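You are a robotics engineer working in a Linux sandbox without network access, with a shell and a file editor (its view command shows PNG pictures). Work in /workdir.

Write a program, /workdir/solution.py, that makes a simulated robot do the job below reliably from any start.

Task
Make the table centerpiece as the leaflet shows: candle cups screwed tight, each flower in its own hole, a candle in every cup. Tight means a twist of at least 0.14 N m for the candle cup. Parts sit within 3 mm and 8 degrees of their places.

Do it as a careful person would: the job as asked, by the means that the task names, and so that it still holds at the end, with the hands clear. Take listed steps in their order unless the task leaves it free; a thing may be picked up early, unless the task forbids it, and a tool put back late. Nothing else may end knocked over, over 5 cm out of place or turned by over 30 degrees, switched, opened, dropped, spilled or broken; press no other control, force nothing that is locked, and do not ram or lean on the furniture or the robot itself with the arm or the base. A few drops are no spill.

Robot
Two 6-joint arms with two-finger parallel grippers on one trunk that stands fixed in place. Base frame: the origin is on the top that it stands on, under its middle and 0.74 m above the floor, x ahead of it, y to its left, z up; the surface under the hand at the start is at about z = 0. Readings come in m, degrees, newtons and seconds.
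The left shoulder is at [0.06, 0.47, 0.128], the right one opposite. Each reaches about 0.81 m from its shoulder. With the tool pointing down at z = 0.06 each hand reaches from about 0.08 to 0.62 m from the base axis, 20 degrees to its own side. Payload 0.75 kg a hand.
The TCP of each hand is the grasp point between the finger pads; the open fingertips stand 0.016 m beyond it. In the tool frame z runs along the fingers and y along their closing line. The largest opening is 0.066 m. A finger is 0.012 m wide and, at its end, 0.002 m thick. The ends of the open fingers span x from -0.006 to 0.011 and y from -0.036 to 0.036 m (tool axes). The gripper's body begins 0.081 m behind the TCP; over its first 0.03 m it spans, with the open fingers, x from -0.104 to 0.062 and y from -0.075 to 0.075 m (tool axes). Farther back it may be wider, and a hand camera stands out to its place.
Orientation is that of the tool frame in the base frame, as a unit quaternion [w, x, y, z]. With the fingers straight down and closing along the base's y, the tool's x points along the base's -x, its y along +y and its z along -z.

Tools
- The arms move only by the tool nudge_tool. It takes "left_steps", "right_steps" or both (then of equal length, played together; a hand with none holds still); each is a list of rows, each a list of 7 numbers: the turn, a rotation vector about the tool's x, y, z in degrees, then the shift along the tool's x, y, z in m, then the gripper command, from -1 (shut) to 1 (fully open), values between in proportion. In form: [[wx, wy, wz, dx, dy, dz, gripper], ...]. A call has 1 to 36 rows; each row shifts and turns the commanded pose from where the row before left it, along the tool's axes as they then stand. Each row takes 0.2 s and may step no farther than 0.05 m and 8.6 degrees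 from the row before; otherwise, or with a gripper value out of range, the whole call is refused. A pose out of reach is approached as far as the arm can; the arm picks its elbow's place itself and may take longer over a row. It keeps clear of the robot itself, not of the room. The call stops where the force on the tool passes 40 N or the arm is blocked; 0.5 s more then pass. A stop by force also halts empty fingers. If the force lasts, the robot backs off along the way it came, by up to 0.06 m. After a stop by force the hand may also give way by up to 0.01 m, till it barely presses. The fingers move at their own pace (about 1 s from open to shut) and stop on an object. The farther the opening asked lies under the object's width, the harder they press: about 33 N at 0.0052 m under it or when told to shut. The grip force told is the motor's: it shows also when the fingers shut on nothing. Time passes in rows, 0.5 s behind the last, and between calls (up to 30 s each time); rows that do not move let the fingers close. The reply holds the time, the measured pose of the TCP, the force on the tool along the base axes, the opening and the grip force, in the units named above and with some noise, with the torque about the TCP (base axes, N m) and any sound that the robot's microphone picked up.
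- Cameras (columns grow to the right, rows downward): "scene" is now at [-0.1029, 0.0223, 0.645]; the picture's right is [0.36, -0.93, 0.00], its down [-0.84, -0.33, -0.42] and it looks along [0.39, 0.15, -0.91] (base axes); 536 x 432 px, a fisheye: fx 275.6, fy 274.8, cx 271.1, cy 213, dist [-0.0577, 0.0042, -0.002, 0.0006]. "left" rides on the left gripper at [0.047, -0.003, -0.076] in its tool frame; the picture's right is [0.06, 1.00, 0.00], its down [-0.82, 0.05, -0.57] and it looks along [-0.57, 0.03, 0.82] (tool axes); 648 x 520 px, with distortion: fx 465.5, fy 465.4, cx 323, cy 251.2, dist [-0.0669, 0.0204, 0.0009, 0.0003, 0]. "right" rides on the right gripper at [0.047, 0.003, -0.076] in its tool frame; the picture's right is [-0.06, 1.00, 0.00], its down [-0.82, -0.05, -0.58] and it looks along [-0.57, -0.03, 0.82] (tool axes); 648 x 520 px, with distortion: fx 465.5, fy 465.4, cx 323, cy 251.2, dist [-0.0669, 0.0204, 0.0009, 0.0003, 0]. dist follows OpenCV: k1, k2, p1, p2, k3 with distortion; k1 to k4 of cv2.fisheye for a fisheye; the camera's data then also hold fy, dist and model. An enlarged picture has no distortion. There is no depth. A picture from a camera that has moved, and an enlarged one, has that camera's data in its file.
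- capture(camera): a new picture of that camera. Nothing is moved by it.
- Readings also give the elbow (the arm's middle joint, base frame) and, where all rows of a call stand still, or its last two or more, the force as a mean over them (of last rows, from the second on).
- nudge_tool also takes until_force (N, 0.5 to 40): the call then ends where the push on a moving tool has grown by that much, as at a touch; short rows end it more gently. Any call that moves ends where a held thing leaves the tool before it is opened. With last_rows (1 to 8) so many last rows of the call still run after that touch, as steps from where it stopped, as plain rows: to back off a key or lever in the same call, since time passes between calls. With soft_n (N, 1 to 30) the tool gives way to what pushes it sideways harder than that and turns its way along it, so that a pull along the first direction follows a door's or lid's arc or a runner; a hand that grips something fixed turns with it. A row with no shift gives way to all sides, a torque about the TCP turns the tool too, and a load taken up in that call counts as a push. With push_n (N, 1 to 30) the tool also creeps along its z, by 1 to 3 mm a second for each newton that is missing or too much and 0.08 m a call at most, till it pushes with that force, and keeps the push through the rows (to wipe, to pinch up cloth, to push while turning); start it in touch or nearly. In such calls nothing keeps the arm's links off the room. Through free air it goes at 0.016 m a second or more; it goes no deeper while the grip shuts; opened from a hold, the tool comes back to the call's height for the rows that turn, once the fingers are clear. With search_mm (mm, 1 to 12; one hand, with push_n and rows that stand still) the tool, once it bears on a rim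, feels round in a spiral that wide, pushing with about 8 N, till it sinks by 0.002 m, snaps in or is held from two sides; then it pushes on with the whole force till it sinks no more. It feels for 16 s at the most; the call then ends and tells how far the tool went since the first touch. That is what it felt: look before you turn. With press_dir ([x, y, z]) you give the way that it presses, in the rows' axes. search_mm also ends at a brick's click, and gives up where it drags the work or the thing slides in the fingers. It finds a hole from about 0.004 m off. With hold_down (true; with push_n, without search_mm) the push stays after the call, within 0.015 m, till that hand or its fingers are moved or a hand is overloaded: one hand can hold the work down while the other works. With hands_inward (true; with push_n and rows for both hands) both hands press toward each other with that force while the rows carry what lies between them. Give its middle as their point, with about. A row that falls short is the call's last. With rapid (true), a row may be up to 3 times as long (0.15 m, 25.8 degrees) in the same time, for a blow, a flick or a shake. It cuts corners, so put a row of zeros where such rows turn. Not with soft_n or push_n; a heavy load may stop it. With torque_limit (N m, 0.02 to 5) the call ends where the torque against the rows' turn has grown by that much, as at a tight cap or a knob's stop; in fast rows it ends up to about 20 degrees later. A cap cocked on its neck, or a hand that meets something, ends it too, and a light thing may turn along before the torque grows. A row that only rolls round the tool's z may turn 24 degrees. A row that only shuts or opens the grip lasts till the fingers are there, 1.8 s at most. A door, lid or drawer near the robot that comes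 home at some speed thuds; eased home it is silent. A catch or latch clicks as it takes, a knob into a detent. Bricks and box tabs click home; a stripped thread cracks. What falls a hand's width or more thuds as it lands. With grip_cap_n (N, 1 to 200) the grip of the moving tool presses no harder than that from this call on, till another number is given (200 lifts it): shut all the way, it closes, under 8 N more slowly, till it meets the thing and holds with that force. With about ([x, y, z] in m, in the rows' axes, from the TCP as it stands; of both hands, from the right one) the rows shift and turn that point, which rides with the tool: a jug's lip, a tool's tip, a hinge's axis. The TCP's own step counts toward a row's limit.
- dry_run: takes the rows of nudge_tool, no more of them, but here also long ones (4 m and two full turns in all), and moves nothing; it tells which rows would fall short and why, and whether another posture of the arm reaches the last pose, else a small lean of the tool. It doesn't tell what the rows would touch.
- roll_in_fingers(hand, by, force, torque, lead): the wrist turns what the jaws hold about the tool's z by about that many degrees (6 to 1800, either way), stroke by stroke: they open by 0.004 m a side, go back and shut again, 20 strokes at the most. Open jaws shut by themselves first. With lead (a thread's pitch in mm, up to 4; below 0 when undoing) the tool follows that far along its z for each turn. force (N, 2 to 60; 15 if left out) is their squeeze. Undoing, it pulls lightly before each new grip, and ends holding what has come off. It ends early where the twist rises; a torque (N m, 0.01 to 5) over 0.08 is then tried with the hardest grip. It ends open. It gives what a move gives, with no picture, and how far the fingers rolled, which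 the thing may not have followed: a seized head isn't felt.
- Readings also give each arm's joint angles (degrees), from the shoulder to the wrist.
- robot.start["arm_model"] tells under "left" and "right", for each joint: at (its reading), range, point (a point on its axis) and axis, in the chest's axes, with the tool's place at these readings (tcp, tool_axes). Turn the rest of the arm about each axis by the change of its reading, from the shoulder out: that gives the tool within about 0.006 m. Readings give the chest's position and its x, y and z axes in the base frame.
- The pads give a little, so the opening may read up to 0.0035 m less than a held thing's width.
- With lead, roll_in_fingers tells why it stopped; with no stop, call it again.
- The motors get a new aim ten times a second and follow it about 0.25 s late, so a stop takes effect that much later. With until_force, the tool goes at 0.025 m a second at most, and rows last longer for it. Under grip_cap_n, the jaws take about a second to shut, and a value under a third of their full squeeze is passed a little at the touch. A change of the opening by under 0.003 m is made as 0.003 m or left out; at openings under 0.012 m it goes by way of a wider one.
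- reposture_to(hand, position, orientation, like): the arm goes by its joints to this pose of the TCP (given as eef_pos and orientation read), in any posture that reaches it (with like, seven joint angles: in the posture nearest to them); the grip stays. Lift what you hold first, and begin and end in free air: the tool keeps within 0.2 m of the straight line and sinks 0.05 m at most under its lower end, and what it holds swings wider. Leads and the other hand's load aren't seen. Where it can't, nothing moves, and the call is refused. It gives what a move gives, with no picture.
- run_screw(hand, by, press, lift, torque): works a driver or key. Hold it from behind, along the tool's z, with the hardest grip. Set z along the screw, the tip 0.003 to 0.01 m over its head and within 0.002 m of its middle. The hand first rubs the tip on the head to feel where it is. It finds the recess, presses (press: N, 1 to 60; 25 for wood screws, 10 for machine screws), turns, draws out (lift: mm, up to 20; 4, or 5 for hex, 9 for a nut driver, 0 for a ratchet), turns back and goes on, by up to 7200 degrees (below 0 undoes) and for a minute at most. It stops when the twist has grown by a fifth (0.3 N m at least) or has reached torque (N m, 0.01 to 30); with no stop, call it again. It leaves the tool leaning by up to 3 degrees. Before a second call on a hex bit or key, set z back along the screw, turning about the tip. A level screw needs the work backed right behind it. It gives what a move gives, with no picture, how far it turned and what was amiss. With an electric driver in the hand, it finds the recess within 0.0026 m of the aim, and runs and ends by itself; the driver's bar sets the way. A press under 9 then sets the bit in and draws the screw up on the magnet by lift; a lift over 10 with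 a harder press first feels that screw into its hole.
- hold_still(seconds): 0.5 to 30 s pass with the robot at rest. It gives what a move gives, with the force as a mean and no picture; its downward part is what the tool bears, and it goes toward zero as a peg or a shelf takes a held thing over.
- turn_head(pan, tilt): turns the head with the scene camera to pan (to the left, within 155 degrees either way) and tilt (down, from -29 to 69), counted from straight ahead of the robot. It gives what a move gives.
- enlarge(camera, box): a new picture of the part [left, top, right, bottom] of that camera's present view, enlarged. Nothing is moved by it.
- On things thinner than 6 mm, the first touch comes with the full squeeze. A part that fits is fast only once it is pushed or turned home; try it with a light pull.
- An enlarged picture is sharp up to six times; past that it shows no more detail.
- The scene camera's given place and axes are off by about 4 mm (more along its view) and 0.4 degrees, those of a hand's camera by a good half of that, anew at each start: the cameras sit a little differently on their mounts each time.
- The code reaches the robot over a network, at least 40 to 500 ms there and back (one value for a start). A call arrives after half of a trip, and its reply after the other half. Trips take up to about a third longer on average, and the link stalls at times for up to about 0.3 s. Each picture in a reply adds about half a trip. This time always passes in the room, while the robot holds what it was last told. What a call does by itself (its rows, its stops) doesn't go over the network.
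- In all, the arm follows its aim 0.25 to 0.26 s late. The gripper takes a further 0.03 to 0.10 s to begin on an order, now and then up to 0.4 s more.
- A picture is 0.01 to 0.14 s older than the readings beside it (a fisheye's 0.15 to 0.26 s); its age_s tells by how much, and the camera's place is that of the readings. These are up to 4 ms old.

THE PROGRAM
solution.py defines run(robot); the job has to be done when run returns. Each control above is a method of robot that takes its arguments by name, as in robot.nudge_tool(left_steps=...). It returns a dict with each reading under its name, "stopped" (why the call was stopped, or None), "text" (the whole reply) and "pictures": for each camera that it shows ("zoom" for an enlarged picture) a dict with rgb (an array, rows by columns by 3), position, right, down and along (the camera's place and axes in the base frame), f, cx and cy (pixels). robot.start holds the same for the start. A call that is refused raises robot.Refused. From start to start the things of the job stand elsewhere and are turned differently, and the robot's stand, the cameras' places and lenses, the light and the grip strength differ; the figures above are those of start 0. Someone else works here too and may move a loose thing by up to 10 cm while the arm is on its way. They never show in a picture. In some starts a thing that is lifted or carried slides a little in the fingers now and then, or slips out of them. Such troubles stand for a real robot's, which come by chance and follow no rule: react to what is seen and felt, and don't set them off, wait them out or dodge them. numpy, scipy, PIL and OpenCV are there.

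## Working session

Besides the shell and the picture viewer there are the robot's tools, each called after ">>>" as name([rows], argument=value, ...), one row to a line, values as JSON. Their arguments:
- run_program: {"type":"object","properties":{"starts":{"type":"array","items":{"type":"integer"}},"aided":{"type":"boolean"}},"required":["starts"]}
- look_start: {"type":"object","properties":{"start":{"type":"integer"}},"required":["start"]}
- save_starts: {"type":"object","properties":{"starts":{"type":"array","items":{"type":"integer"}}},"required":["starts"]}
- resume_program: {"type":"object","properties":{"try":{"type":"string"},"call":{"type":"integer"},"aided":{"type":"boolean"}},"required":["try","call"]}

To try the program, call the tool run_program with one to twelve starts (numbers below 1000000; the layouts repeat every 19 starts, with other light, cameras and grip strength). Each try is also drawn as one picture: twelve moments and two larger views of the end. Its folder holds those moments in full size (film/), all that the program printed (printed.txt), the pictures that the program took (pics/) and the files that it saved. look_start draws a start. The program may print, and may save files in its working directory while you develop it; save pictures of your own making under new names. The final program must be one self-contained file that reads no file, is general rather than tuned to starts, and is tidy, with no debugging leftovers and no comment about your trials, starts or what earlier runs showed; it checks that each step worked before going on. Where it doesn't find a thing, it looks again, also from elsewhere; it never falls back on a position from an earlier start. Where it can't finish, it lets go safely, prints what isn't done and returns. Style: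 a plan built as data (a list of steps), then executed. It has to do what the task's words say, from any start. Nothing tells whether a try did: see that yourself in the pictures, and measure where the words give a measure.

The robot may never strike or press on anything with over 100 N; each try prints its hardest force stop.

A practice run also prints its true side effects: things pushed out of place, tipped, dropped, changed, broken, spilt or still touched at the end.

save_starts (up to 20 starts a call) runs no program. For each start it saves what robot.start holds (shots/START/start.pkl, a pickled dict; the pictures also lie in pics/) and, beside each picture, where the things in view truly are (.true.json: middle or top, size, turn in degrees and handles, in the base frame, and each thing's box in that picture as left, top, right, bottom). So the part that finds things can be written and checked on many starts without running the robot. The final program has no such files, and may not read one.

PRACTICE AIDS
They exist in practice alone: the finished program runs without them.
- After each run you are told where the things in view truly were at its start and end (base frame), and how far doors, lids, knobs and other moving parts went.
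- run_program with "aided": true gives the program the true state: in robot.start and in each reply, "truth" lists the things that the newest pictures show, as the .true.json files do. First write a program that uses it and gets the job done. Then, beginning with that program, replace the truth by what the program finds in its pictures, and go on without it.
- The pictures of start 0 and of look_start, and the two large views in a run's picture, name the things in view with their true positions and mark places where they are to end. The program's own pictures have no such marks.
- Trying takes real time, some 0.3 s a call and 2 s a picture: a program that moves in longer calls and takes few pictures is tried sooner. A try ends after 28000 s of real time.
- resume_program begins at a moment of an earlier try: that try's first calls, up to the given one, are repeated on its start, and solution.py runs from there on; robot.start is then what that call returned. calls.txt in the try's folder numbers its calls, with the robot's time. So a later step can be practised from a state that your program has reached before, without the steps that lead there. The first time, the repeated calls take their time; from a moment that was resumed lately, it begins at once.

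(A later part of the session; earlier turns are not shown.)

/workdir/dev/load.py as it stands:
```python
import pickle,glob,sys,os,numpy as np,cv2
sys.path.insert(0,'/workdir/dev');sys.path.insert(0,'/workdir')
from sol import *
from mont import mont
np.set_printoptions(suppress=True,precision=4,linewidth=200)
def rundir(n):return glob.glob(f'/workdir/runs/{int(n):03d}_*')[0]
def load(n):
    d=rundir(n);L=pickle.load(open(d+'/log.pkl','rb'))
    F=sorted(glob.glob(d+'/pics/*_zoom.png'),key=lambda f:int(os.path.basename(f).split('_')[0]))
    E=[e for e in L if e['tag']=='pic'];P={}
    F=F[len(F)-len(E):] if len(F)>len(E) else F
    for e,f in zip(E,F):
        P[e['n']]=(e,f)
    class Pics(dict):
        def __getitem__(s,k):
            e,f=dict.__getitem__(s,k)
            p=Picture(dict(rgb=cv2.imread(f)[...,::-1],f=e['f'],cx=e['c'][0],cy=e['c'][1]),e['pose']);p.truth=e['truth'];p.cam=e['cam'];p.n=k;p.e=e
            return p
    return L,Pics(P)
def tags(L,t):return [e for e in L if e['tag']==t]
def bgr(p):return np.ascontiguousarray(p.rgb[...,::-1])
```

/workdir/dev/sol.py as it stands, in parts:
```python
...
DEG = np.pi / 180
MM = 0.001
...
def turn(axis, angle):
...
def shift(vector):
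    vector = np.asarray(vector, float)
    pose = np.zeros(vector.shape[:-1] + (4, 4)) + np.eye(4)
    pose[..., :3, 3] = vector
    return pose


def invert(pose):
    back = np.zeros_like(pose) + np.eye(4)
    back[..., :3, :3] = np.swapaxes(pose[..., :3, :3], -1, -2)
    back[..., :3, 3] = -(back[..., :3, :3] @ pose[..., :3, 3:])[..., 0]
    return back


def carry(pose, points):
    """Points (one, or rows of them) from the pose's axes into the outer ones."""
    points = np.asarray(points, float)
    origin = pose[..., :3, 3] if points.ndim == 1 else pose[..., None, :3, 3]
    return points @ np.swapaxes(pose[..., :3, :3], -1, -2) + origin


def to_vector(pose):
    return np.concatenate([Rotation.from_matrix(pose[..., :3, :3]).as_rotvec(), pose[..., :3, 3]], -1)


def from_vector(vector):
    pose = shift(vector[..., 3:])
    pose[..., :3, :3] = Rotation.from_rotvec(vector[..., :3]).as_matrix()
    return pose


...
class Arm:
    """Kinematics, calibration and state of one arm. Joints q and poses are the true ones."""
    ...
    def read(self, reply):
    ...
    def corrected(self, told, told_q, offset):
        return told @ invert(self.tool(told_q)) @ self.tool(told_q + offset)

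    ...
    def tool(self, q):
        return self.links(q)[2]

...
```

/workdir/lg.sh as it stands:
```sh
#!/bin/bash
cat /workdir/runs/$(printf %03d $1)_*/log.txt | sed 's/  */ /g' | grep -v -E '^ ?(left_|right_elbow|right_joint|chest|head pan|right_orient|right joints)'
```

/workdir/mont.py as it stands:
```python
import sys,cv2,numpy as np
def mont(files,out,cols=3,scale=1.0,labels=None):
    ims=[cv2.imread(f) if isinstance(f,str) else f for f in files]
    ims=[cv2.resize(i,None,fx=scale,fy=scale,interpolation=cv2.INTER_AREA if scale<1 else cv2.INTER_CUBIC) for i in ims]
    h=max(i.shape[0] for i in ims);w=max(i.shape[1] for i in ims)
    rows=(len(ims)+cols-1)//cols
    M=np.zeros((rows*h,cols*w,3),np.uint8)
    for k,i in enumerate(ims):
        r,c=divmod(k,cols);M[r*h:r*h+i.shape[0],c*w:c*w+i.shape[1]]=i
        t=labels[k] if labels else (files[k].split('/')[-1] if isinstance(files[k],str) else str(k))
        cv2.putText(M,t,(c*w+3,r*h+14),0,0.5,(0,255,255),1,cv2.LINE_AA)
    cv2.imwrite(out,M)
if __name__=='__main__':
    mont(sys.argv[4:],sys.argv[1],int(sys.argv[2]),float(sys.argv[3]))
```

View /workdir/v/a.png

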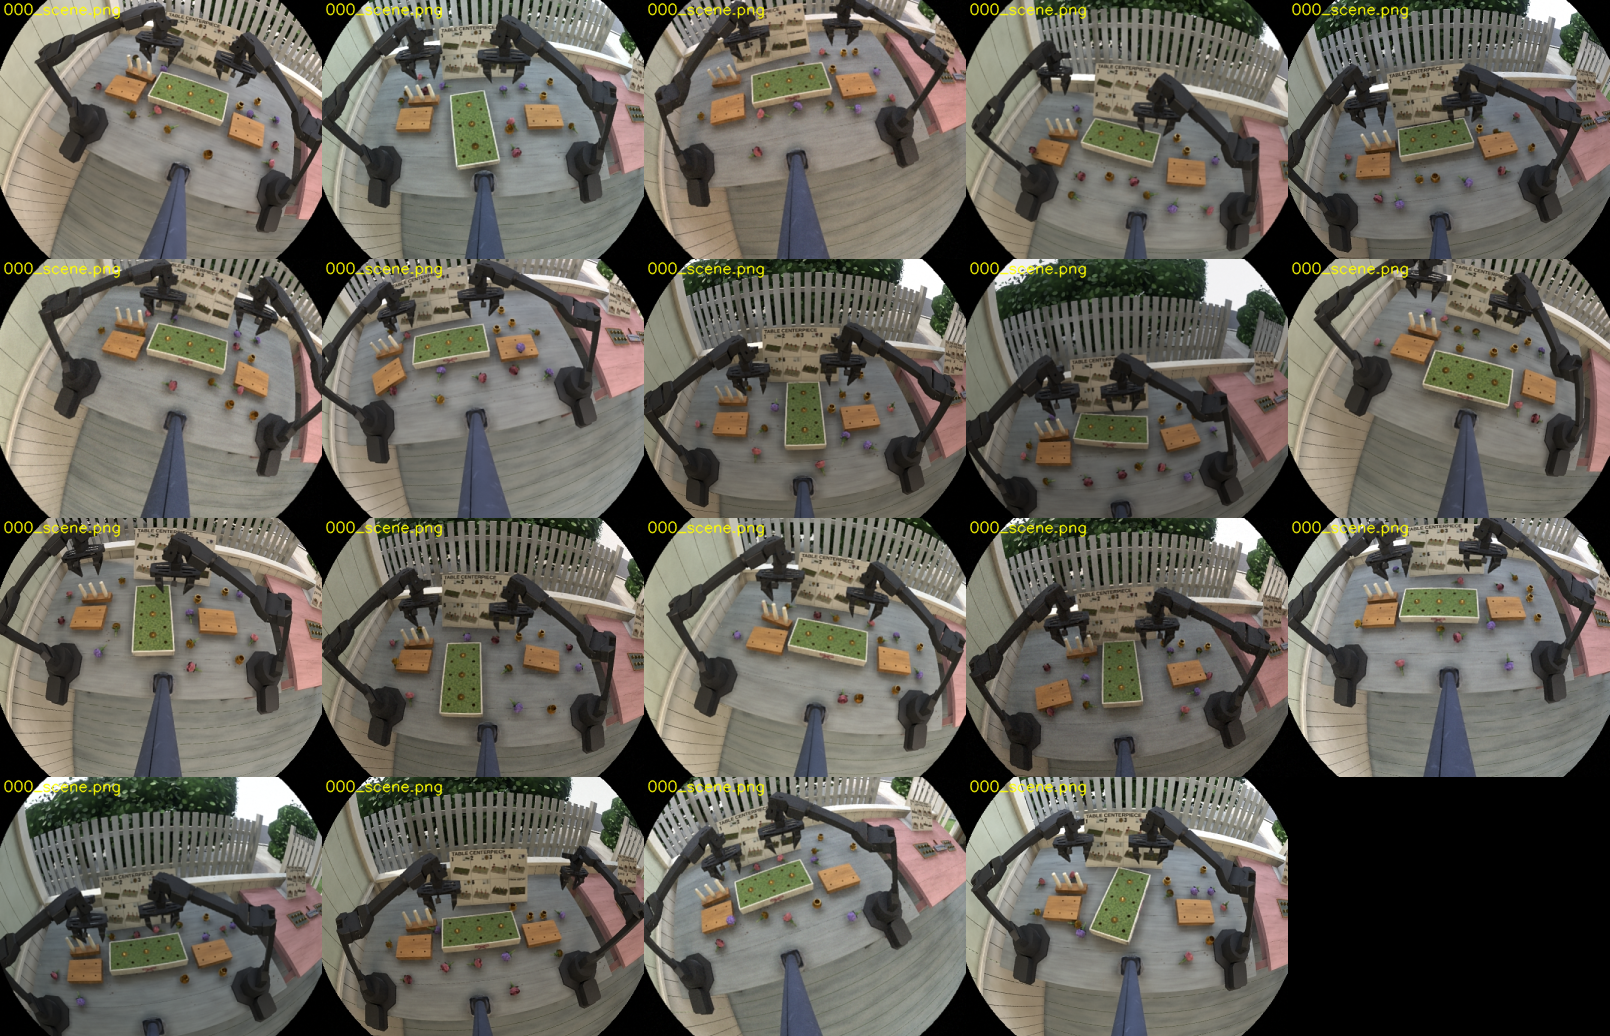

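>>> run_program(starts=[1,3,6,7,8,11,13,16,18], aided=true)

```text
start 1: the program ran to its end; ended at 132 s after 76 calls; force stops 0; side effects: none; picture: runs/016_start1/film.png
truly, at the start (base frame, m): moss planter middle [0.249, 0.046, 0.028], turned -172.0 degrees; rose pick middle [0.495, 0.322, 0.013], turned -44.0 degrees; marigold pick middle [0.229, -0.44, 0.019], turned 123.0 degrees; hydrangea pick middle [0.499, 0.192, 0.02], turned 173.0 degrees; marigold pick middle [0.406, 0.441, 0.019], turned 88.0 degrees; rose pick middle [0.257, -0.137, 0.013], turned -45.0 degrees; rose pick middle [0.595, 0.345, 0.013], turned -171.0 degrees; hydrangea pick middle [0.445, -0.109, 0.02], turned 93.0 degrees; marigold pick middle [0.491, 0.422, 0.019], turned -77.0 degrees; hydrangea pick middle [0.473, -0.227, 0.02], turned 139.0 degrees; rose pick middle [0.143, -0.128, 0.013], turned -72.0 degrees; taper candle middle [0.416, 0.362, 0.071], turned -92.0 degrees; taper candle middle [0.414, 0.302, 0.071], turned -92.0 degrees; taper candle middle [0.412, 0.242, 0.071], turned -92.0 degrees; candle cup middle [0.422, -0.314, 0.02], turned 96.0 degrees; candle cup middle [0.234, -0.114, 0.02], turned -30.0 degrees
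truly, at the end (base frame, m): moss planter middle [0.249, 0.046, 0.028], turned -172.0 degrees; rose pick middle [0.495, 0.322, 0.013], turned -44.0 degrees; marigold pick middle [0.229, -0.44, 0.019], turned 123.0 degrees; hydrangea pick middle [0.499, 0.192, 0.02], turned 173.0 degrees; marigold pick middle [0.406, 0.441, 0.019], turned 88.0 degrees; rose pick middle [0.257, -0.137, 0.013], turned -45.0 degrees; rose pick middle [0.595, 0.345, 0.013], turned -171.0 degrees; hydrangea pick middle [0.445, -0.109, 0.02], turned 93.0 degrees; marigold pick middle [0.491, 0.422, 0.019], turned -77.0 degrees; hydrangea pick middle [0.473, -0.227, 0.02], turned 139.0 degrees; rose pick middle [0.143, -0.128, 0.013], turned -72.0 degrees; taper candle middle [0.416, 0.362, 0.071], turned -92.0 degrees; taper candle middle [0.414, 0.302, 0.071], turned -92.0 degrees; taper candle middle [0.412, 0.242, 0.071], turned -92.0 degrees; candle cup middle [0.422, -0.314, 0.02], turned 96.0 degrees; candle cup middle [0.234, -0.114, 0.02], turned -30.0 degrees

start 3: the program ran to its end; ended at 141 s after 79 calls; force stops 0; side effects: none; picture: runs/016_start3/film.png
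truly, at the start (base frame, m): moss planter middle [0.368, 0.131, 0.028], turned 82.0 degrees; rose pick middle [0.157, 0.284, 0.013], turned -18.0 degrees; marigold pick middle [0.128, -0.042, 0.019], turned -164.0 degrees; hydrangea pick middle [0.562, 0.462, 0.02], turned -28.0 degrees; marigold pick middle [0.049, 0.262, 0.019], turned 161.0 degrees; rose pick middle [0.19, 0.047, 0.013], turned -57.0 degrees; rose pick middle [0.197, 0.569, 0.03], turned -11.0 degrees; hydrangea pick middle [0.092, -0.142, 0.02], turned -111.0 degrees; marigold pick middle [0.45, 0.383, 0.019], turned 122.0 degrees; hydrangea pick middle [0.342, -0.354, 0.02], turned -115.0 degrees; rose pick middle [0.081, -0.29, 0.013], turned -31.0 degrees; taper candle middle [0.353, 0.507, 0.071], turned -84.0 degrees; taper candle middle [0.359, 0.448, 0.071], turned -84.0 degrees; taper candle middle [0.366, 0.388, 0.071], turned -84.0 degrees; candle cup middle [0.178, 0.143, 0.02], turned 68.0 degrees; candle cup middle [0.363, -0.189, 0.02], turned -99.0 degrees
truly, at the end (base frame, m): moss planter middle [0.368, 0.131, 0.028], turned 82.0 degrees; rose pick middle [0.157, 0.284, 0.013], turned -18.0 degrees; marigold pick middle [0.128, -0.042, 0.019], turned -164.0 degrees; hydrangea pick middle [0.562, 0.462, 0.02], turned -28.0 degrees; marigold pick middle [0.049, 0.262, 0.019], turned 161.0 degrees; rose pick middle [0.19, 0.047, 0.013], turned -57.0 degrees; rose pick middle [0.197, 0.569, 0.03], turned -11.0 degrees; hydrangea pick middle [0.092, -0.142, 0.02], turned -111.0 degrees; marigold pick middle [0.45, 0.383, 0.019], turned 122.0 degrees; hydrangea pick middle [0.342, -0.354, 0.02], turned -115.0 degrees; rose pick middle [0.081, -0.29, 0.013], turned -31.0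 degrees; taper candle middle [0.353, 0.507, 0.071], turned -84.0 degrees; taper candle middle [0.359, 0.448, 0.071], turned -84.0 degrees; taper candle middle [0.366, 0.388, 0.071], turned -84.0 degrees; candle cup middle [0.178, 0.143, 0.02], turned 68.0 degrees; candle cup middle [0.363, -0.189, 0.02], turned -99.0 degrees

start 6: the program ran to its end; ended at 140 s after 79 calls; force stops 0; side effects: none; picture: runs/016_start6/film.png
truly, at the start (base frame, m): moss planter middle [0.367, 0.068, 0.028], turned -91.0 degrees; rose pick middle [0.496, 0.317, 0.013], turned 27.0 degrees; marigold pick middle [0.388, -0.362, 0.019], turned -43.0 degrees; hydrangea pick middle [0.223, 0.124, 0.02], turned 68.0 degrees; marigold pick middle [0.593, 0.439, 0.019], turned -29.0 degrees; rose pick middle [0.197, -0.206, 0.013], turned -134.0 degrees; rose pick middle [0.194, 0.381, 0.013], turned 8.0 degrees; hydrangea pick middle [0.267, -0.24, 0.044], turned 150.0 degrees; marigold pick middle [0.122, 0.147, 0.019], turned -37.0 degrees; hydrangea pick middle [0.134, -0.335, 0.02], turned 32.0 degrees; rose pick middle [0.182, -0.037, 0.013], turned -31.0 degrees; taper candle middle [0.427, 0.468, 0.071], turned -90.0 degrees; taper candle middle [0.427, 0.408, 0.071], turned -90.0 degrees; taper candle middle [0.427, 0.348, 0.071], turned -90.0 degrees; candle cup middle [0.419, -0.17, 0.02], turned 3.0 degrees; candle cup middle [0.562, -0.23, 0.02], turned -53.0 degrees
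truly, at the end (base frame, m): moss planter middle [0.367, 0.068, 0.028], turned -91.0 degrees; rose pick middle [0.496, 0.317, 0.013], turned 27.0 degrees; marigold pick middle [0.388, -0.362, 0.019], turned -43.0 degrees; hydrangea pick middle [0.223, 0.124, 0.02], turned 68.0 degrees; marigold pick middle [0.593, 0.439, 0.019], turned -29.0 degrees; rose pick middle [0.197, -0.206, 0.013], turned -134.0 degrees; rose pick middle [0.194, 0.381, 0.013], turned 8.0 degrees; hydrangea pick middle [0.267, -0.24, 0.044], turned 150.0 degrees; marigold pick middle [0.122, 0.147, 0.019], turned -37.0 degrees; hydrangea pick middle [0.134, -0.335, 0.02], turned 32.0 degrees; rose pick middle [0.182, -0.037, 0.013], turned -31.0 degrees; taper candle middle [0.427, 0.468, 0.071], turned -90.0 degrees; taper candle middle [0.427, 0.408, 0.071], turned -90.0 degrees; taper candle middle [0.427, 0.348, 0.071], turned -90.0 degrees; candle cup middle [0.419, -0.17, 0.02], turned 3.0 degrees; candle cup middle [0.562, -0.23, 0.02], turned -53.0 degrees

start 7: the program ran to its end; ended at 144 s after 80 calls; force stops 0; side effects: none; picture: runs/016_start7/film.png
truly, at the start (base frame, m): moss planter middle [0.348, -0.028, 0.028], turned -2.0 degrees; rose pick middle [0.296, 0.518, 0.013], turned -168.0 degrees; marigold pick middle [0.461, -0.231, 0.019], turned -85.0 degrees; hydrangea pick middle [0.408, 0.109, 0.02], turned -100.0 degrees; marigold pick middle [0.266, 0.17, 0.019], turned 40.0 degrees; rose pick middle [0.077, -0.079, 0.013], turned 107.0 degrees; rose pick middle [0.144, 0.19, 0.013], turned 82.0 degrees; hydrangea pick middle [0.195, -0.189, 0.019], turned 61.0 degrees; marigold pick middle [0.521, 0.281, 0.019], turned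 20.0 degrees; hydrangea pick middle [0.139, -0.303, 0.02], turned 142.0 degrees; rose pick middle [0.334, -0.487, 0.034], turned 131.0 degrees; taper candle middle [0.447, 0.408, 0.071], turned -93.0 degrees; taper candle middle [0.445, 0.348, 0.071], turned -93.0 degrees; taper candle middle [0.442, 0.288, 0.071], turned -93.0 degrees; candle cup middle [0.42, -0.365, 0.02], turned -164.0 degrees; candle cup middle [0.582, -0.379, 0.02], turned 172.0 degrees
truly, at the end (base frame, m): moss planter middle [0.348, -0.028, 0.028], turned -2.0 degrees; rose pick middle [0.296, 0.518, 0.013], turned -168.0 degrees; marigold pick middle [0.461, -0.231, 0.019], turned -85.0 degrees; hydrangea pick middle [0.408, 0.109, 0.02], turned -100.0 degrees; marigold pick middle [0.266, 0.17, 0.019], turned 40.0 degrees; rose pick middle [0.077, -0.079, 0.013], turned 107.0 degrees; rose pick middle [0.144, 0.19, 0.013], turned 82.0 degrees; hydrangea pick middle [0.195, -0.189, 0.019], turned 61.0 degrees; marigold pick middle [0.521, 0.281, 0.019], turned 20.0 degrees; hydrangea pick middle [0.139, -0.303, 0.02], turned 142.0 degrees; rose pick middle [0.334, -0.487, 0.034], turned 131.0 degrees; taper candle middle [0.447, 0.408, 0.071], turned -93.0 degrees; taper candle middle [0.445, 0.348, 0.071], turned -93.0 degrees; taper candle middle [0.442, 0.288, 0.071], turned -93.0 degrees; candle cup middle [0.42, -0.365, 0.02], turned -164.0 degrees; candle cup middle [0.582, -0.379, 0.02], turned 172.0 degrees

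start 8: the program ran to its end; ended at 159 s after 80 calls; force stops 0; side effects: none; picture: runs/016_start8/film.png
truly, at the start (base frame, m): moss planter middle [0.403, -0.016, 0.028], turned -103.0 degrees; rose pick middle [0.165, 0.122, 0.013], turned -72.0 degrees; marigold pick middle [0.201, -0.119, 0.019], turned -145.0 degrees; hydrangea pick middle [0.528, 0.333, 0.02], turned 31.0 degrees; marigold pick middle [0.362, 0.432, 0.019], turned -92.0 degrees; rose pick middle [0.183, -0.024, 0.013], turned -76.0 degrees; rose pick middle [0.272, 0.437, 0.013], turned 159.0 degrees; hydrangea pick middle [0.269, -0.539, 0.02], turned 86.0 degrees; marigold pick middle [0.151, 0.293, 0.019], turned -170.0 degrees; hydrangea pick middle [0.086, -0.316, 0.02], turned -172.0 degrees; rose pick middle [0.158, -0.218, 0.013], turned 160.0 degrees; taper candle middle [0.403, 0.349, 0.071], turned -84.0 degrees; taper candle middle [0.41, 0.289, 0.071], turned -84.0 degrees; taper candle middle [0.417, 0.23, 0.071], turned -84.0 degrees; candle cup middle [0.427, -0.282, 0.02], turned -75.0 degrees; candle cup middle [0.5, -0.414, 0.02], turned -13.0 degrees
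truly, at the end (base frame, m): moss planter middle [0.403, -0.016, 0.028], turned -103.0 degrees; rose pick middle [0.165, 0.122, 0.013], turned -72.0 degrees; marigold pick middle [0.201, -0.119, 0.019], turned -145.0 degrees; hydrangea pick middle [0.528, 0.333, 0.02], turned 31.0 degrees; marigold pick middle [0.362, 0.432, 0.019], turned -92.0 degrees; rose pick middle [0.183, -0.024, 0.013], turned -76.0 degrees; rose pick middle [0.272, 0.437, 0.013], turned 159.0 degrees; hydrangea pick middle [0.269, -0.539, 0.02], turned 86.0 degrees; marigold pick middle [0.151, 0.293, 0.019], turned -170.0 degrees; hydrangea pick middle [0.086, -0.316, 0.02], turned -172.0 degrees; rose pick middle [0.158, -0.218, 0.013], turned 160.0 degrees; taper candle middle [0.403, 0.349, 0.071], turned -84.0 degrees; taper candle middle [0.41, 0.289, 0.071], turned -84.0 degrees; taper candle middle [0.417, 0.23, 0.071], turned -84.0 degrees; candle cup middle [0.427, -0.282, 0.02], turned -75.0 degrees; candle cup middle [0.5, -0.414, 0.02], turned -13.0 degrees

start 11: the program ran to its end; ended at 135 s after 78 calls; force stops 0; side effects: none; picture: runs/016_start11/film.png
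truly, at the start (base frame, m): moss planter middle [0.247, 0.117, 0.028], turned -176.0 degrees; rose pick middle [0.116, 0.345, 0.013], turned 102.0 degrees; marigold pick middle [0.293, -0.073, 0.019], turned 42.0 degrees; hydrangea pick middle [0.498, 0.13, 0.02], turned -60.0 degrees; marigold pick middle [0.285, 0.476, 0.029], turned 63.0 degrees; rose pick middle [0.456, -0.431, 0.013], turned -77.0 degrees; rose pick middle [0.444, 0.552, 0.013], turned -125.0 degrees; hydrangea pick middle [0.129, -0.108, 0.02], turned -52.0 degrees; marigold pick middle [0.52, 0.411, 0.019], turned 88.0 degrees; hydrangea pick middle [0.314, -0.475, 0.02], turned -158.0 degrees; rose pick middle [0.492, -0.031, 0.013], turned -98.0 degrees; taper candle middle [0.426, 0.445, 0.071], turned -82.0 degrees; taper candle middle [0.434, 0.385, 0.071], turned -82.0 degrees; taper candle middle [0.442, 0.326, 0.071], turned -82.0 degrees; candle cup middle [0.495, -0.148, 0.02], turned -133.0 degrees; candle cup middle [0.101, -0.267, 0.02], turned 16.0 degrees
truly, at the end (base frame, m): moss planter middle [0.247, 0.117, 0.028], turned -176.0 degrees; rose pick middle [0.116, 0.345, 0.013], turned 102.0 degrees; marigold pick middle [0.293, -0.073, 0.019], turned 42.0 degrees; hydrangea pick middle [0.498, 0.13, 0.02], turned -60.0 degrees; marigold pick middle [0.285, 0.476, 0.029], turned 63.0 degrees; rose pick middle [0.456, -0.431, 0.013], turned -77.0 degrees; rose pick middle [0.444, 0.552, 0.013], turned -125.0 degrees; hydrangea pick middle [0.129, -0.108, 0.02], turned -52.0 degrees; marigold pick middle [0.52, 0.411, 0.019], turned 88.0 degrees; hydrangea pick middle [0.314, -0.475, 0.02], turned -158.0 degrees; rose pick middle [0.492, -0.031, 0.013], turned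 -98.0 degrees; taper candle middle [0.426, 0.445, 0.071], turned -82.0 degrees; taper candle middle [0.434, 0.385, 0.071], turned -82.0 degrees; taper candle middle [0.442, 0.326, 0.071], turned -82.0 degrees; candle cup middle [0.495, -0.148, 0.02], turned -133.0 degrees; candle cup middle [0.101, -0.267, 0.02], turned 16.0 degrees

start 13: the program ran to its end; ended at 153 s after 80 calls; force stops 0; side effects: none; picture: runs/016_start13/film.png
truly, at the start (base frame, m): moss planter middle [0.36, -0.023, 0.028], turned -3.0 degrees; rose pick middle [0.168, 0.333, 0.013], turned -167.0 degrees; marigold pick middle [0.413, -0.459, 0.019], turned 62.0 degrees; hydrangea pick middle [0.323, 0.155, 0.02], turned 63.0 degrees; marigold pick middle [0.424, 0.147, 0.019], turned 81.0 degrees; rose pick middle [0.275, -0.448, 0.012], turned -65.0 degrees; rose pick middle [0.438, 0.381, 0.013], turned -51.0 degrees; hydrangea pick middle [0.432, -0.29, 0.02], turned 65.0 degrees; marigold pick middle [0.196, 0.124, 0.019], turned 164.0 degrees; hydrangea pick middle [0.188, -0.335, 0.02], turned -1.0 degrees; rose pick middle [0.101, -0.261, 0.013], turned 56.0 degrees; taper candle middle [0.504, 0.233, 0.071], turned -87.0 degrees; taper candle middle [0.507, 0.174, 0.071], turned -87.0 degrees; taper candle middle [0.511, 0.114, 0.071], turned -87.0 degrees; candle cup middle [0.514, -0.278, 0.02], turned 97.0 degrees; candle cup middle [0.494, -0.378, 0.02], turned -98.0 degrees
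truly, at the end (base frame, m): moss planter middle [0.36, -0.023, 0.028], turned -3.0 degrees; rose pick middle [0.168, 0.333, 0.013], turned -167.0 degrees; marigold pick middle [0.413, -0.459, 0.019], turned 62.0 degrees; hydrangea pick middle [0.323, 0.155, 0.02], turned 63.0 degrees; marigold pick middle [0.424, 0.147, 0.019], turned 81.0 degrees; rose pick middle [0.275, -0.448, 0.012], turned -65.0 degrees; rose pick middle [0.438, 0.381, 0.013], turned -51.0 degrees; hydrangea pick middle [0.432, -0.29, 0.02], turned 65.0 degrees; marigold pick middle [0.196, 0.124, 0.019], turned 164.0 degrees; hydrangea pick middle [0.188, -0.335, 0.02], turned -1.0 degrees; rose pick middle [0.101, -0.261, 0.013], turned 56.0 degrees; taper candle middle [0.504, 0.233, 0.071], turned -87.0 degrees; taper candle middle [0.507, 0.174, 0.071], turned -87.0 degrees; taper candle middle [0.511, 0.114, 0.071], turned -87.0 degrees; candle cup middle [0.514, -0.278, 0.02], turned 97.0 degrees; candle cup middle [0.494, -0.378, 0.02], turned -98.0 degrees

start 16: the program ran to its end; ended at 161 s after 77 calls; force stops 0; side effects: none; picture: runs/016_start16/film.png
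truly, at the start (base frame, m): moss planter middle [0.354, -0.041, 0.028], turned -90.0 degrees; rose pick middle [0.2, 0.112, 0.013], turned -139.0 degrees; marigold pick middle [0.171, -0.373, 0.019], turned -5.0 degrees; hydrangea pick middle [0.387, 0.182, 0.033], turned -66.0 degrees; marigold pick middle [0.529, 0.203, 0.019], turned -130.0 degrees; rose pick middle [0.197, 0.003, 0.013], turned -7.0 degrees; rose pick middle [0.134, 0.32, 0.013], turned -5.0 degrees; hydrangea pick middle [0.216, -0.155, 0.02], turned -149.0 degrees; marigold pick middle [0.336, 0.432, 0.019], turned -83.0 degrees; hydrangea pick middle [0.401, -0.493, 0.02], turned -53.0 degrees; rose pick middle [0.065, -0.141, 0.013], turned -87.0 degrees; taper candle middle [0.425, 0.313, 0.071], turned -87.0 degrees; taper candle middle [0.428, 0.254, 0.071], turned -87.0 degrees; taper candle middle [0.432, 0.194, 0.071], turned -87.0 degrees; candle cup middle [0.409, -0.312, 0.02], turned 87.0 degrees; candle cup middle [0.408, -0.39, 0.02], turned 149.0 degrees
truly, at the end (base frame, m): moss planter middle [0.354, -0.041, 0.028], turned -90.0 degrees; rose pick middle [0.2, 0.112, 0.013], turned -139.0 degrees; marigold pick middle [0.171, -0.373, 0.019], turned -5.0 degrees; hydrangea pick middle [0.387, 0.182, 0.033], turned -66.0 degrees; marigold pick middle [0.529, 0.203, 0.019], turned -130.0 degrees; rose pick middle [0.197, 0.003, 0.013], turned -7.0 degrees; rose pick middle [0.134, 0.32, 0.013], turned -5.0 degrees; hydrangea pick middle [0.216, -0.155, 0.02], turned -149.0 degrees; marigold pick middle [0.336, 0.432, 0.019], turned -83.0 degrees; hydrangea pick middle [0.401, -0.493, 0.02], turned -53.0 degrees; rose pick middle [0.065, -0.141, 0.013], turned -87.0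 degrees; taper candle middle [0.425, 0.313, 0.071], turned -87.0 degrees; taper candle middle [0.428, 0.254, 0.071], turned -87.0 degrees; taper candle middle [0.432, 0.194, 0.071], turned -87.0 degrees; candle cup middle [0.409, -0.312, 0.02], turned 87.0 degrees; candle cup middle [0.408, -0.39, 0.02], turned 149.0 degrees

start 18: the program ran to its end; ended at 136 s after 81 calls; force stops 0; side effects: none; picture: runs/016_start18/film.png
truly, at the start (base frame, m): moss planter middle [0.287, 0.044, 0.028], turned -16.0 degrees; rose pick middle [0.448, 0.304, 0.013], turned 167.0 degrees; marigold pick middle [0.335, -0.163, 0.019], turned 44.0 degrees; hydrangea pick middle [0.15, 0.209, 0.02], turned -108.0 degrees; marigold pick middle [0.216, 0.486, 0.019], turned 18.0 degrees; rose pick middle [0.032, -0.219, 0.013], turned 34.0 degrees; rose pick middle [0.4, 0.521, 0.013], turned 47.0 degrees; hydrangea pick middle [0.378, -0.319, 0.02], turned -137.0 degrees; marigold pick middle [0.175, 0.253, 0.018], turned -5.0 degrees; hydrangea pick middle [0.382, -0.418, 0.02], turned -137.0 degrees; rose pick middle [0.286, -0.471, 0.034], turned -26.0 degrees; taper candle middle [0.369, 0.371, 0.071], turned -92.0 degrees; taper candle middle [0.367, 0.311, 0.071], turned -92.0 degrees; taper candle middle [0.365, 0.251, 0.071], turned -92.0 degrees; candle cup middle [0.519, -0.397, 0.02], turned 133.0 degrees; candle cup middle [0.419, -0.168, 0.02], turned -52.0 degrees
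truly, at the end (base frame, m): moss planter middle [0.287, 0.044, 0.028], turned -16.0 degrees; rose pick middle [0.448, 0.304, 0.013], turned 167.0 degrees; marigold pick middle [0.335, -0.163, 0.019], turned 44.0 degrees; hydrangea pick middle [0.15, 0.209, 0.02], turned -108.0 degrees; marigold pick middle [0.216, 0.486, 0.019], turned 18.0 degrees; rose pick middle [0.032, -0.219, 0.013], turned 34.0 degrees; rose pick middle [0.4, 0.521, 0.013], turned 47.0 degrees; hydrangea pick middle [0.378, -0.319, 0.02], turned -137.0 degrees; marigold pick middle [0.175, 0.253, 0.018], turned -5.0 degrees; hydrangea pick middle [0.382, -0.418, 0.02], turned -137.0 degrees; rose pick middle [0.286, -0.471, 0.034], turned -26.0 degrees; taper candle middle [0.369, 0.371, 0.071], turned -92.0 degrees; taper candle middle [0.367, 0.311, 0.071], turned -92.0 degrees; taper candle middle [0.365, 0.251, 0.071], turned -92.0 degrees; candle cup middle [0.519, -0.397, 0.02], turned 133.0 degrees; candle cup middle [0.419, -0.168, 0.02], turned -52.0 degrees
```

```bash
cd /workdir; cat > cpcal.sh <<'E'
#!/bin/bash
for f in /workdir/runs/*/cal_*; do cp -n "$f" "/workdir/dev/cal/${f##*/cal_}"; done
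E
chmod +x cpcal.sh; ./cpcal.sh; for n in $(seq 16 24); do ls -d runs/0${n}_*; ./lg.sh $n | cut -c1-170 | grep -v -E '^\[[0-9]+ [0-9]+s [0-9]+r\] \[' ; done
```

```text
runs/016_start1
runs/016_start11
runs/016_start13
runs/016_start16
runs/016_start18
runs/016_start3
runs/016_start6
runs/016_start7
runs/016_start8
[47 98s 79r] views 18 rms [0.6112 0.5875 0.4158 0.3726 0.6101 0.7256] max [1.2815 1.3636 0.9224 0.5778 1.2807 1.4163]
[47 98s 79r] planter [0.2499 0.0445 0.045 ] 8.116879931011887 scene [ 0.1827 -0.1017 0.0995 -0.3822 -1.5001 2.1132]
[58 106s 89r] no view rose pick [0.595 0.345 0.013]
[76 132s 109r] end
[47 95s 79r] views 18 rms [1.6411 0.6886 0.6207 0.5235 0.7437 0.8365] max [3.4249 2.0339 1.6979 1.0189 1.6159 1.6227]
[47 95s 79r] planter [0.2505 0.1165 0.045 ] 4.263598825306061 scene [-0.2294 -0.3553 -0.3513 -1.0519 -3.0985 6.1166]
[68 114s 101r] no view hydrangea pick [0.498 0.13 0.02 ]
[78 135s 115r] end
[47 100s 80r] views 18 rms [1.8838 1.0879 0.9146 0.5234 1.1866 1.2184] max [4.3857 2.4744 2.0951 1.1551 2.5582 2.9862]
[47 100s 80r] planter [ 0.3602 -0.0253 0.045 ] 176.5760599571639 scene [-0.0255 0.0175 0.9659 -0.7937 -0.8324 -0.0555]
[80 153s 122r] end
[47 116s 91r] views 18 rms [1.3708 1.636 0.8653 0.9116 0.6584 0.8884] max [3.6354 3.1617 1.5275 2.1971 1.0386 2.3925]
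[47 116s 91r] planter [ 0.359 -0.0395 0.045 ] 90.59222083322305 scene [-0.1572 -0.301 -0.2687 -4.2826 -4.4748 1.8657]
[64 138s 110r] no view marigold pick [0.529 0.203 0.019]
[77 161s 126r] end
[48 98s 83r] views 18 rms [0.9372 1.0883 0.5038 0.5315 0.8062 0.9315] max [2.1633 4.0847 1.0409 1.3254 1.7798 1.8529]
[48 98s 83r] planter [0.289 0.0459 0.045 ] 164.62391593834943 scene [ 0.0167 -0.5054 -0.256 1.2017 -4.713 1.7233]
[81 136s 118r] end
[46 98s 80r] views 18 rms [0.4828 0.5394 0.4188 0.5877 0.8391 0.6183] max [0.9715 1.3068 0.9477 1.2752 2.5752 1.3403]
[46 98s 80r] planter [0.3688 0.1335 0.045 ] 82.39491044492388 scene [ 0.011 -0.0062 -0.1206 -2.2869 -1.593 -0.0817]
[79 141s 116r] end
[47 89s 74r] views 18 rms [1.5545 1.1982 0.7773 0.7561 0.8393 1.0409] max [3.3788 2.4912 1.6196 1.1993 1.602 2.593 ]
[47 89s 74r] planter [0.3726 0.0739 0.045 ] 89.30319669593842 scene [-0.0602 -0.3655 -0.5823 -1.4984 -5.3457 1.4132]
[74 129s 107r] no view candle cup [ 0.562 -0.23 0.02 ]
[79 140s 114r] end
[47 99s 79r] views 18 rms [1.4693 2.0227 0.7547 0.9641 0.9325 1.1798] max [2.5096 5.0214 1.3947 2.6514 1.7493 3.1022]
[47 99s 79r] planter [ 0.3509 -0.0269 0.045 ] 178.12591296479988 scene [ 0.0069 0.118 -0.2117 0.1303 -2.5508 8.7252]
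[80 144s 114r] end
[47 103s 84r] views 18 rms [0.8071 0.7355 0.5015 0.8001 0.5845 0.6615] max [1.7957 1.4259 1.1744 2.1867 1.4961 1.1936]
[47 103s 84r] planter [ 0.4037 -0.0174 0.045 ] 76.26321287302021 scene [ 0.2361 0.3011 0.5561 -5.312 -0.5352 -3.477 ]
[80 159s 127r] endls: cannot access 'runs/017_*': No such file or directory
cat: '/workdir/runs/017_*/log.txt': No such file or directory
ls: cannot access 'runs/018_*': No such file or directory
cat: '/workdir/runs/018_*/log.txt': No such file or directory
ls: cannot access 'runs/019_*': No such file or directory
cat: '/workdir/runs/019_*/log.txt': No such file or directory
ls: cannot access 'runs/020_*': No such file or directory
cat: '/workdir/runs/020_*/log.txt': No such file or directory
ls: cannot access 'runs/021_*': No such file or directory
cat: '/workdir/runs/021_*/log.txt': No such file or directory
ls: cannot access 'runs/022_*': No such file or directory
cat: '/workdir/runs/022_*/log.txt': No such file or directory
ls: cannot access 'runs/023_*': No such file or directory
cat: '/workdir/runs/023_*/log.txt': No such file or directory
ls: cannot access 'runs/024_*': No such file or directory
cat: '/workdir/runs/024_*/log.txt': No such file or directory
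```

```bash
cd /workdir
python3 - <<'E'
s=open('dev/load.py').read()
s=s.replace("def rundir(n):return glob.glob(f'/workdir/runs/{int(n):03d}_*')[0]","""def rundir(n):
    a,_,b=str(n).partition('_');return glob.glob(f'/workdir/runs/{int(a):03d}_start{b or "*"}')[0]
DATA=['11_2']+['16_%d'%i for i in(1,3,6,7,8,11,13,16,18)]
class Stub:
    Refused=KeyError
    def __init__(s,i):s.start=pickle.load(open(f'/workdir/shots/{i}/start.pkl','rb'))""")
open('dev/load.py','w').write(s)
open('lg.sh','w').write('''#!/bin/bash
cat /workdir/runs/$(printf %03d $1)_start${2:-*}/log.txt | sed 's/  */ /g' | grep -v -E '^ ?(left_|right_elbow|right_joint|chest|head pan|right_orient|right joints)'
''')
E
cat > dev/t9.py <<'E'
from load import *
np.set_printoptions(precision=2)
sets=[]
for d in DATA:
    L,P=load(d);c=tags(L,'calib')[0];st=Stub(d.split('_')[1]).start;arms=[Arm(s,st) for s in('left','right')]
    t=[t for t in tags(L,'truth')[0]['things'] if 'planter' in t['name']][0];y=t['yaw']*DEG
    C=np.array(t['centre'][:2])+.002*np.array([-np.sin(y),np.cos(y)])*float(sys.argv[1])
    S={}
    for a in arms:
        S[a.side]=[np.array(col) for col in zip(*c['sightings'][a.side])]
        F=[e for e in tags(L,'follow') if e['side']==a.side]
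        S[a.side].append(np.array([min(F,key=lambda e:np.abs(e['q']-q).max()) for q in S[a.side][1]]))
        S[a.side][-1]=np.array([np.sign(e['goal']-e['q0']) for e in S[a.side][-1]])
    sets.append((d,arms,S,c['planter'],C))
def torque(a,q):
    z=lambda q:carry(a.tool(q),[0,0,-.12])[...,2]
    return np.stack([-(z(q+1e-4*e)-z(q))/1e-4 for e in np.eye(6)],-1)
for name,(sg,sb,sd,sm) in dict(plain=(1e-6,1e-6,1e-6,1e-9),grav=(3,1e-6,1e-6,1e-9),back=(1e-6,.3,1e-6,1e-9),dire=(1e-6,1e-6,.3,1e-9),mount=(1e-6,1e-6,1e-6,1),all=(3,.3,.3,1e-9)).items():
  print('==',name);R=[];PE=[];X=[]
  for d,arms,S,pose,C in sets:
    spread=np.array([2*DEG]*6+[.25*DEG]*3+[.0015]*3+[sg*DEG]*6+[sb*DEG]*6+[sd*DEG]*6+[sm*.5*DEG]*3+[sm*.003]*3)
    TQ={a.side:torque(a,S[a.side][1]) for a in arms}
    pl=lambda v:pose@shift([v[0],v[1],0])@turn(2,v[2])
    def f(v):
        o=[]
        for a,w in zip(arms,v[3:].reshape(2,-1)*spread):
            told,q,cam,mid,hd=S[a.side];tq=TQ[a.side]
            eye=shift(a.shoulder)@from_vector(w[30:36])@shift(-a.shoulder)@a.corrected(told,q,w[:6]+w[12:18]*tq+w[18:24]*np.tanh(tq/.02)+w[24:30]*hd)@a.mount@from_vector(w[6:12])
            o.append((to_vector(shift(-mid)@invert(pl(v))@eye@invert(cam)@shift(mid))/([.12*DEG]*3+[.4*MM]*3)).ravel()*2)
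        return np.concatenate(o+[v[3:]])
    r=least_squares(f,np.zeros(75),x_scale='jac',max_nfev=15);R.append(r.fun[:-72].reshape(-1,6)/2);PE.append((pl(r.x)[:2,3]-C)*1e3);X+=list(r.x[3:].reshape(2,-1)*spread/DEG)
  print('rms',np.concatenate(R).std(0),'planter err',np.array(PE).round(1).tolist(),np.sqrt((np.array(PE)**2).mean()));X=np.array(X)
  for k,nm in((12,'grav'),(18,'back'),(24,'dir')):
    if X[:,k:k+6].std()>1e-3:print(nm,X[:,k:k+6].mean(0),X[:,k:k+6].std(0))
print('off',X[:,:6].mean(0),X[:,:6].std(0))
E
cd dev && time python3 t9.py 1
```

```text
== plain
rms [1.33 1.25 0.78 0.76 0.81 0.97] planter err [[-4.8, 1.5], [0.6, 0.5], [2.8, 2.2], [3.6, 6.0], [3.0, -0.9], [-1.2, -1.0], [3.3, 1.3], [0.1, -4.2], [3.1, 1.4], [1.5, -0.0]] 2.6726149787747677
== grav
rms [1.1  1.13 0.61 0.73 0.73 0.75] planter err [[-6.1, 1.7], [0.3, 0.3], [3.0, 2.6], [2.6, 5.3], [2.4, -0.1], [-1.4, -0.9], [2.4, 0.7], [-1.3, -3.7], [1.9, 2.0], [1.0, 0.1]] 2.550465971767539
grav [-0.    0.33 -0.17  1.52  0.62 -0.  ] [0.   0.37 1.53 1.89 0.94 0.  ]
== back
rms [1.19 1.13 0.69 0.73 0.76 0.95] planter err [[-5.6, 1.9], [0.6, 0.4], [2.8, 2.4], [3.3, 5.6], [3.2, -0.6], [-1.7, -0.8], [3.1, 1.1], [-0.2, -3.9], [2.7, 1.6], [1.3, 0.1]] 2.671817484496652
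back [ 0.   -0.    0.    0.06  0.01  0.  ] [0.   0.01 0.01 0.07 0.05 0.  ]
== dire
rms [1.2  1.22 0.7  0.71 0.75 0.82] planter err [[-5.1, 1.6], [0.5, 0.4], [2.7, 2.5], [2.8, 5.0], [2.6, -1.0], [-1.1, -1.3], [2.9, 1.0], [-0.3, -3.8], [2.7, 1.7], [1.2, 0.0]] 2.4727620781110753
dir [-0.01  0.02 -0.01 -0.02 -0.   -0.  ] [0.02 0.02 0.03 0.04 0.02 0.04]
== mount
rms [0.41 0.28 0.26 0.44 0.45 0.45] planter err [[-4.7, 2.1], [-0.8, 0.6], [2.6, 2.1], [1.9, 6.3], [-0.3, -0.9], [-0.8, 0.2], [2.4, 2.1], [-1.6, -3.9], [2.8, 1.5], [1.8, 0.3]] 2.4930090740424617
== all
rms [1.02 1.09 0.59 0.65 0.64 0.67] planter err [[-6.1, 1.6], [0.3, 0.4], [2.8, 2.9], [2.4, 5.4], [2.5, 0.2], [-1.6, -1.2], [2.4, 0.6], [-1.2, -3.2], [2.0, 1.9], [1.0, 0.3]] 2.5243166185008135
grav [ 0.    0.26 -0.28  0.75 -0.8   0.  ] [0.   0.44 1.83 1.95 2.71 0.  ]
back [-0.   -0.01  0.01  0.04  0.05 -0.  ] [0.   0.01 0.02 0.08 0.1  0.  ]
dir [-0.    0.01  0.01  0.01 -0.   -0.  ] [0.02 0.03 0.04 0.04 0.02 0.04]
off [-0.25 -0.29  0.32  0.95 -0.3  -0.18] [0.93 0.36 0.79 2.21 1.16 2.06]
real	0m31.829s
user	1m3.064s
sys	0m0.053s
```

```bash
cd /workdir/dev && python3 - <<'E'
s=open('t9.py').read()
a=s.index('for name,');
s=s[:a]+'''for name,(sr,st,smap,sg) in dict(rot=(1,1e-9,1e-9,1e-6),tr=(1e-9,1,1e-9,1e-6),both=(1,1,1e-9,1e-6),mapp=(1e-9,1e-9,1,1e-6),bothmap=(1,1,1,1e-6),bothgrav=(1,1,1e-9,2)).items():
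  print('==',name);R=[];PE=[];X=[];M=[]
  for d,arms,S,pose,C in sets:
    spread=np.array([2*DEG]*6+[.25*DEG]*3+[.0015]*3+[sg*DEG]*6+[sr*.5*DEG]*2+[1e-9]+[st*.003]*3)
    TQ={a.side:torque(a,S[a.side][1]) for a in arms}
    pl=lambda v:pose@shift([v[0],v[1],v[3]*.002*smap])@turn(2,v[2])@turn(0,v[4]*.01*smap)@turn(1,v[5]*.01*smap)
    def f(v):
        o=[]
        for a,w in zip(arms,v[7:].reshape(2,-1)*spread):
            told,q,cam,mid,hd=S[a.side];tq=TQ[a.side];cam=cam.copy();cam[:,:3,3]*=1+v[6]*.003*smap
            eye=shift(a.shoulder)@from_vector(w[18:24])@shift(-a.shoulder)@a.corrected(told,q,w[:6]+w[12:18]*tq)@a.mount@from_vector(w[6:12])
            o.append((to_vector(shift(-mid)@invert(pl(v))@eye@invert(cam)@shift(mid))/([.12*DEG]*3+[.4*MM]*3)).ravel()*2.5)
        return np.concatenate(o+[v[3:]])
    r=least_squares(f,np.zeros(55),x_scale='jac',max_nfev=15);R.append(r.fun[:-52].reshape(-1,6)/2.5);PE.append((pl(r.x)[:2,3]-C)*1e3);X+=[r.x[7:].reshape(2,-1)*spread];M.append(r.x[3:7]*[2,.57,.57,.3])
  print('rms',np.concatenate(R).std(0),'planter err',np.sqrt((np.array(PE)**2).mean()));X=np.array(X)
  if name=='both':
    for x,p in zip(X,PE):print((x[:,18:]*[57.3,57.3,0,1e3,1e3,1e3]).ravel(),p)
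  if smap==1:print(np.array(M).T)
'''
open('t9b.py','w').write(s)
E
time python3 t9b.py 1
```

```text
== rot
rms [0.83 0.64 0.58 0.58 0.68 0.68] planter err 2.797417269928543
== tr
rms [1.04 1.01 0.33 0.6  0.68 0.79] planter err 2.5431969486564814
== both
rms [0.41 0.28 0.26 0.44 0.45 0.46] planter err 2.504507947512293
[ 0.2   0.58  0.   -0.64  0.28 -0.95  0.15  0.29 -0.    0.64 -0.28 -0.76] [-4.66  2.26]
[-0.07 -0.11 -0.   -0.1   1.37 -0.85  0.07 -0.2  -0.    0.1  -1.37 -0.81] [-0.77  0.6 ]
[ 0.25  0.03  0.   -0.08 -0.49 -0.28  0.18 -0.1   0.    0.08  0.49 -1.21] [2.61 2.06]
[ 0.13 -0.38 -0.    0.05  1.76 -0.31  0.1   0.37 -0.   -0.05 -1.76 -1.69] [1.92 6.3 ]
[-0.23 -0.05 -0.    0.33  3.01 -2.35  0.21 -0.85  0.   -0.33 -3.01 -0.94] [-0.34 -1.  ]
[ 0.26  0.22 -0.   -0.97 -0.81 -1.87  0.11  0.29 -0.    0.97  0.81 -0.02] [-0.81  0.43]
[-0.3   0.12  0.   -0.32  1.46 -2.35 -0.01  0.06  0.    0.32 -1.46  0.18] [2.4  2.14]
[-0.04  0.09 -0.   -0.34  3.05 -0.84  0.27 -0.32  0.    0.34 -3.05 -1.02] [-1.62 -3.81]
[ 0.02  0.61 -0.   -0.15  1.15 -1.07  0.15 -0.05  0.    0.15 -1.15 -1.05] [2.82 1.56]
[ 0.06  0.43  0.    0.16 -0.26 -1.42  0.02  0.13  0.   -0.16  0.26 -0.7 ] [1.76 0.28]
== mapp
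rms [0.84 0.89 0.56 0.55 0.65 0.87] planter err 2.443007182698505
[[ 3.22  1.    0.27  1.88  1.63  1.75  2.41  2.49  2.99  2.22]
 [-0.44  0.03  0.04  0.01 -0.21 -0.19  0.16 -0.02 -0.38 -0.13]
 [ 0.03  0.05  0.13  0.24 -0.16 -0.04 -0.22  0.09 -0.08  0.26]
 [ 0.06 -0.12  0.08  0.2  -0.14  0.23  0.08 -0.15 -0.03  0.06]]
== bothmap
rms [0.41 0.28 0.26 0.41 0.45 0.46] planter err 2.499818776528188
[[ 0.92  0.19  0.14  0.34 -0.06  0.68  0.64  0.18  0.77  0.77]
 [-0.21  0.02  0.03  0.04 -0.04 -0.09  0.12  0.05 -0.11 -0.04]
 [ 0.05  0.13  0.11  0.08 -0.32 -0.03 -0.03 -0.1   0.02  0.12]
 [ 0.11 -0.02  0.    0.17  0.19  0.13  0.16  0.05  0.07 -0.06]]
== bothgrav
rms [0.4  0.27 0.25 0.41 0.4  0.4 ] planter err 2.534021104231689
real	0m24.238s
user	0m48.016s
sys	0m0.064s
```

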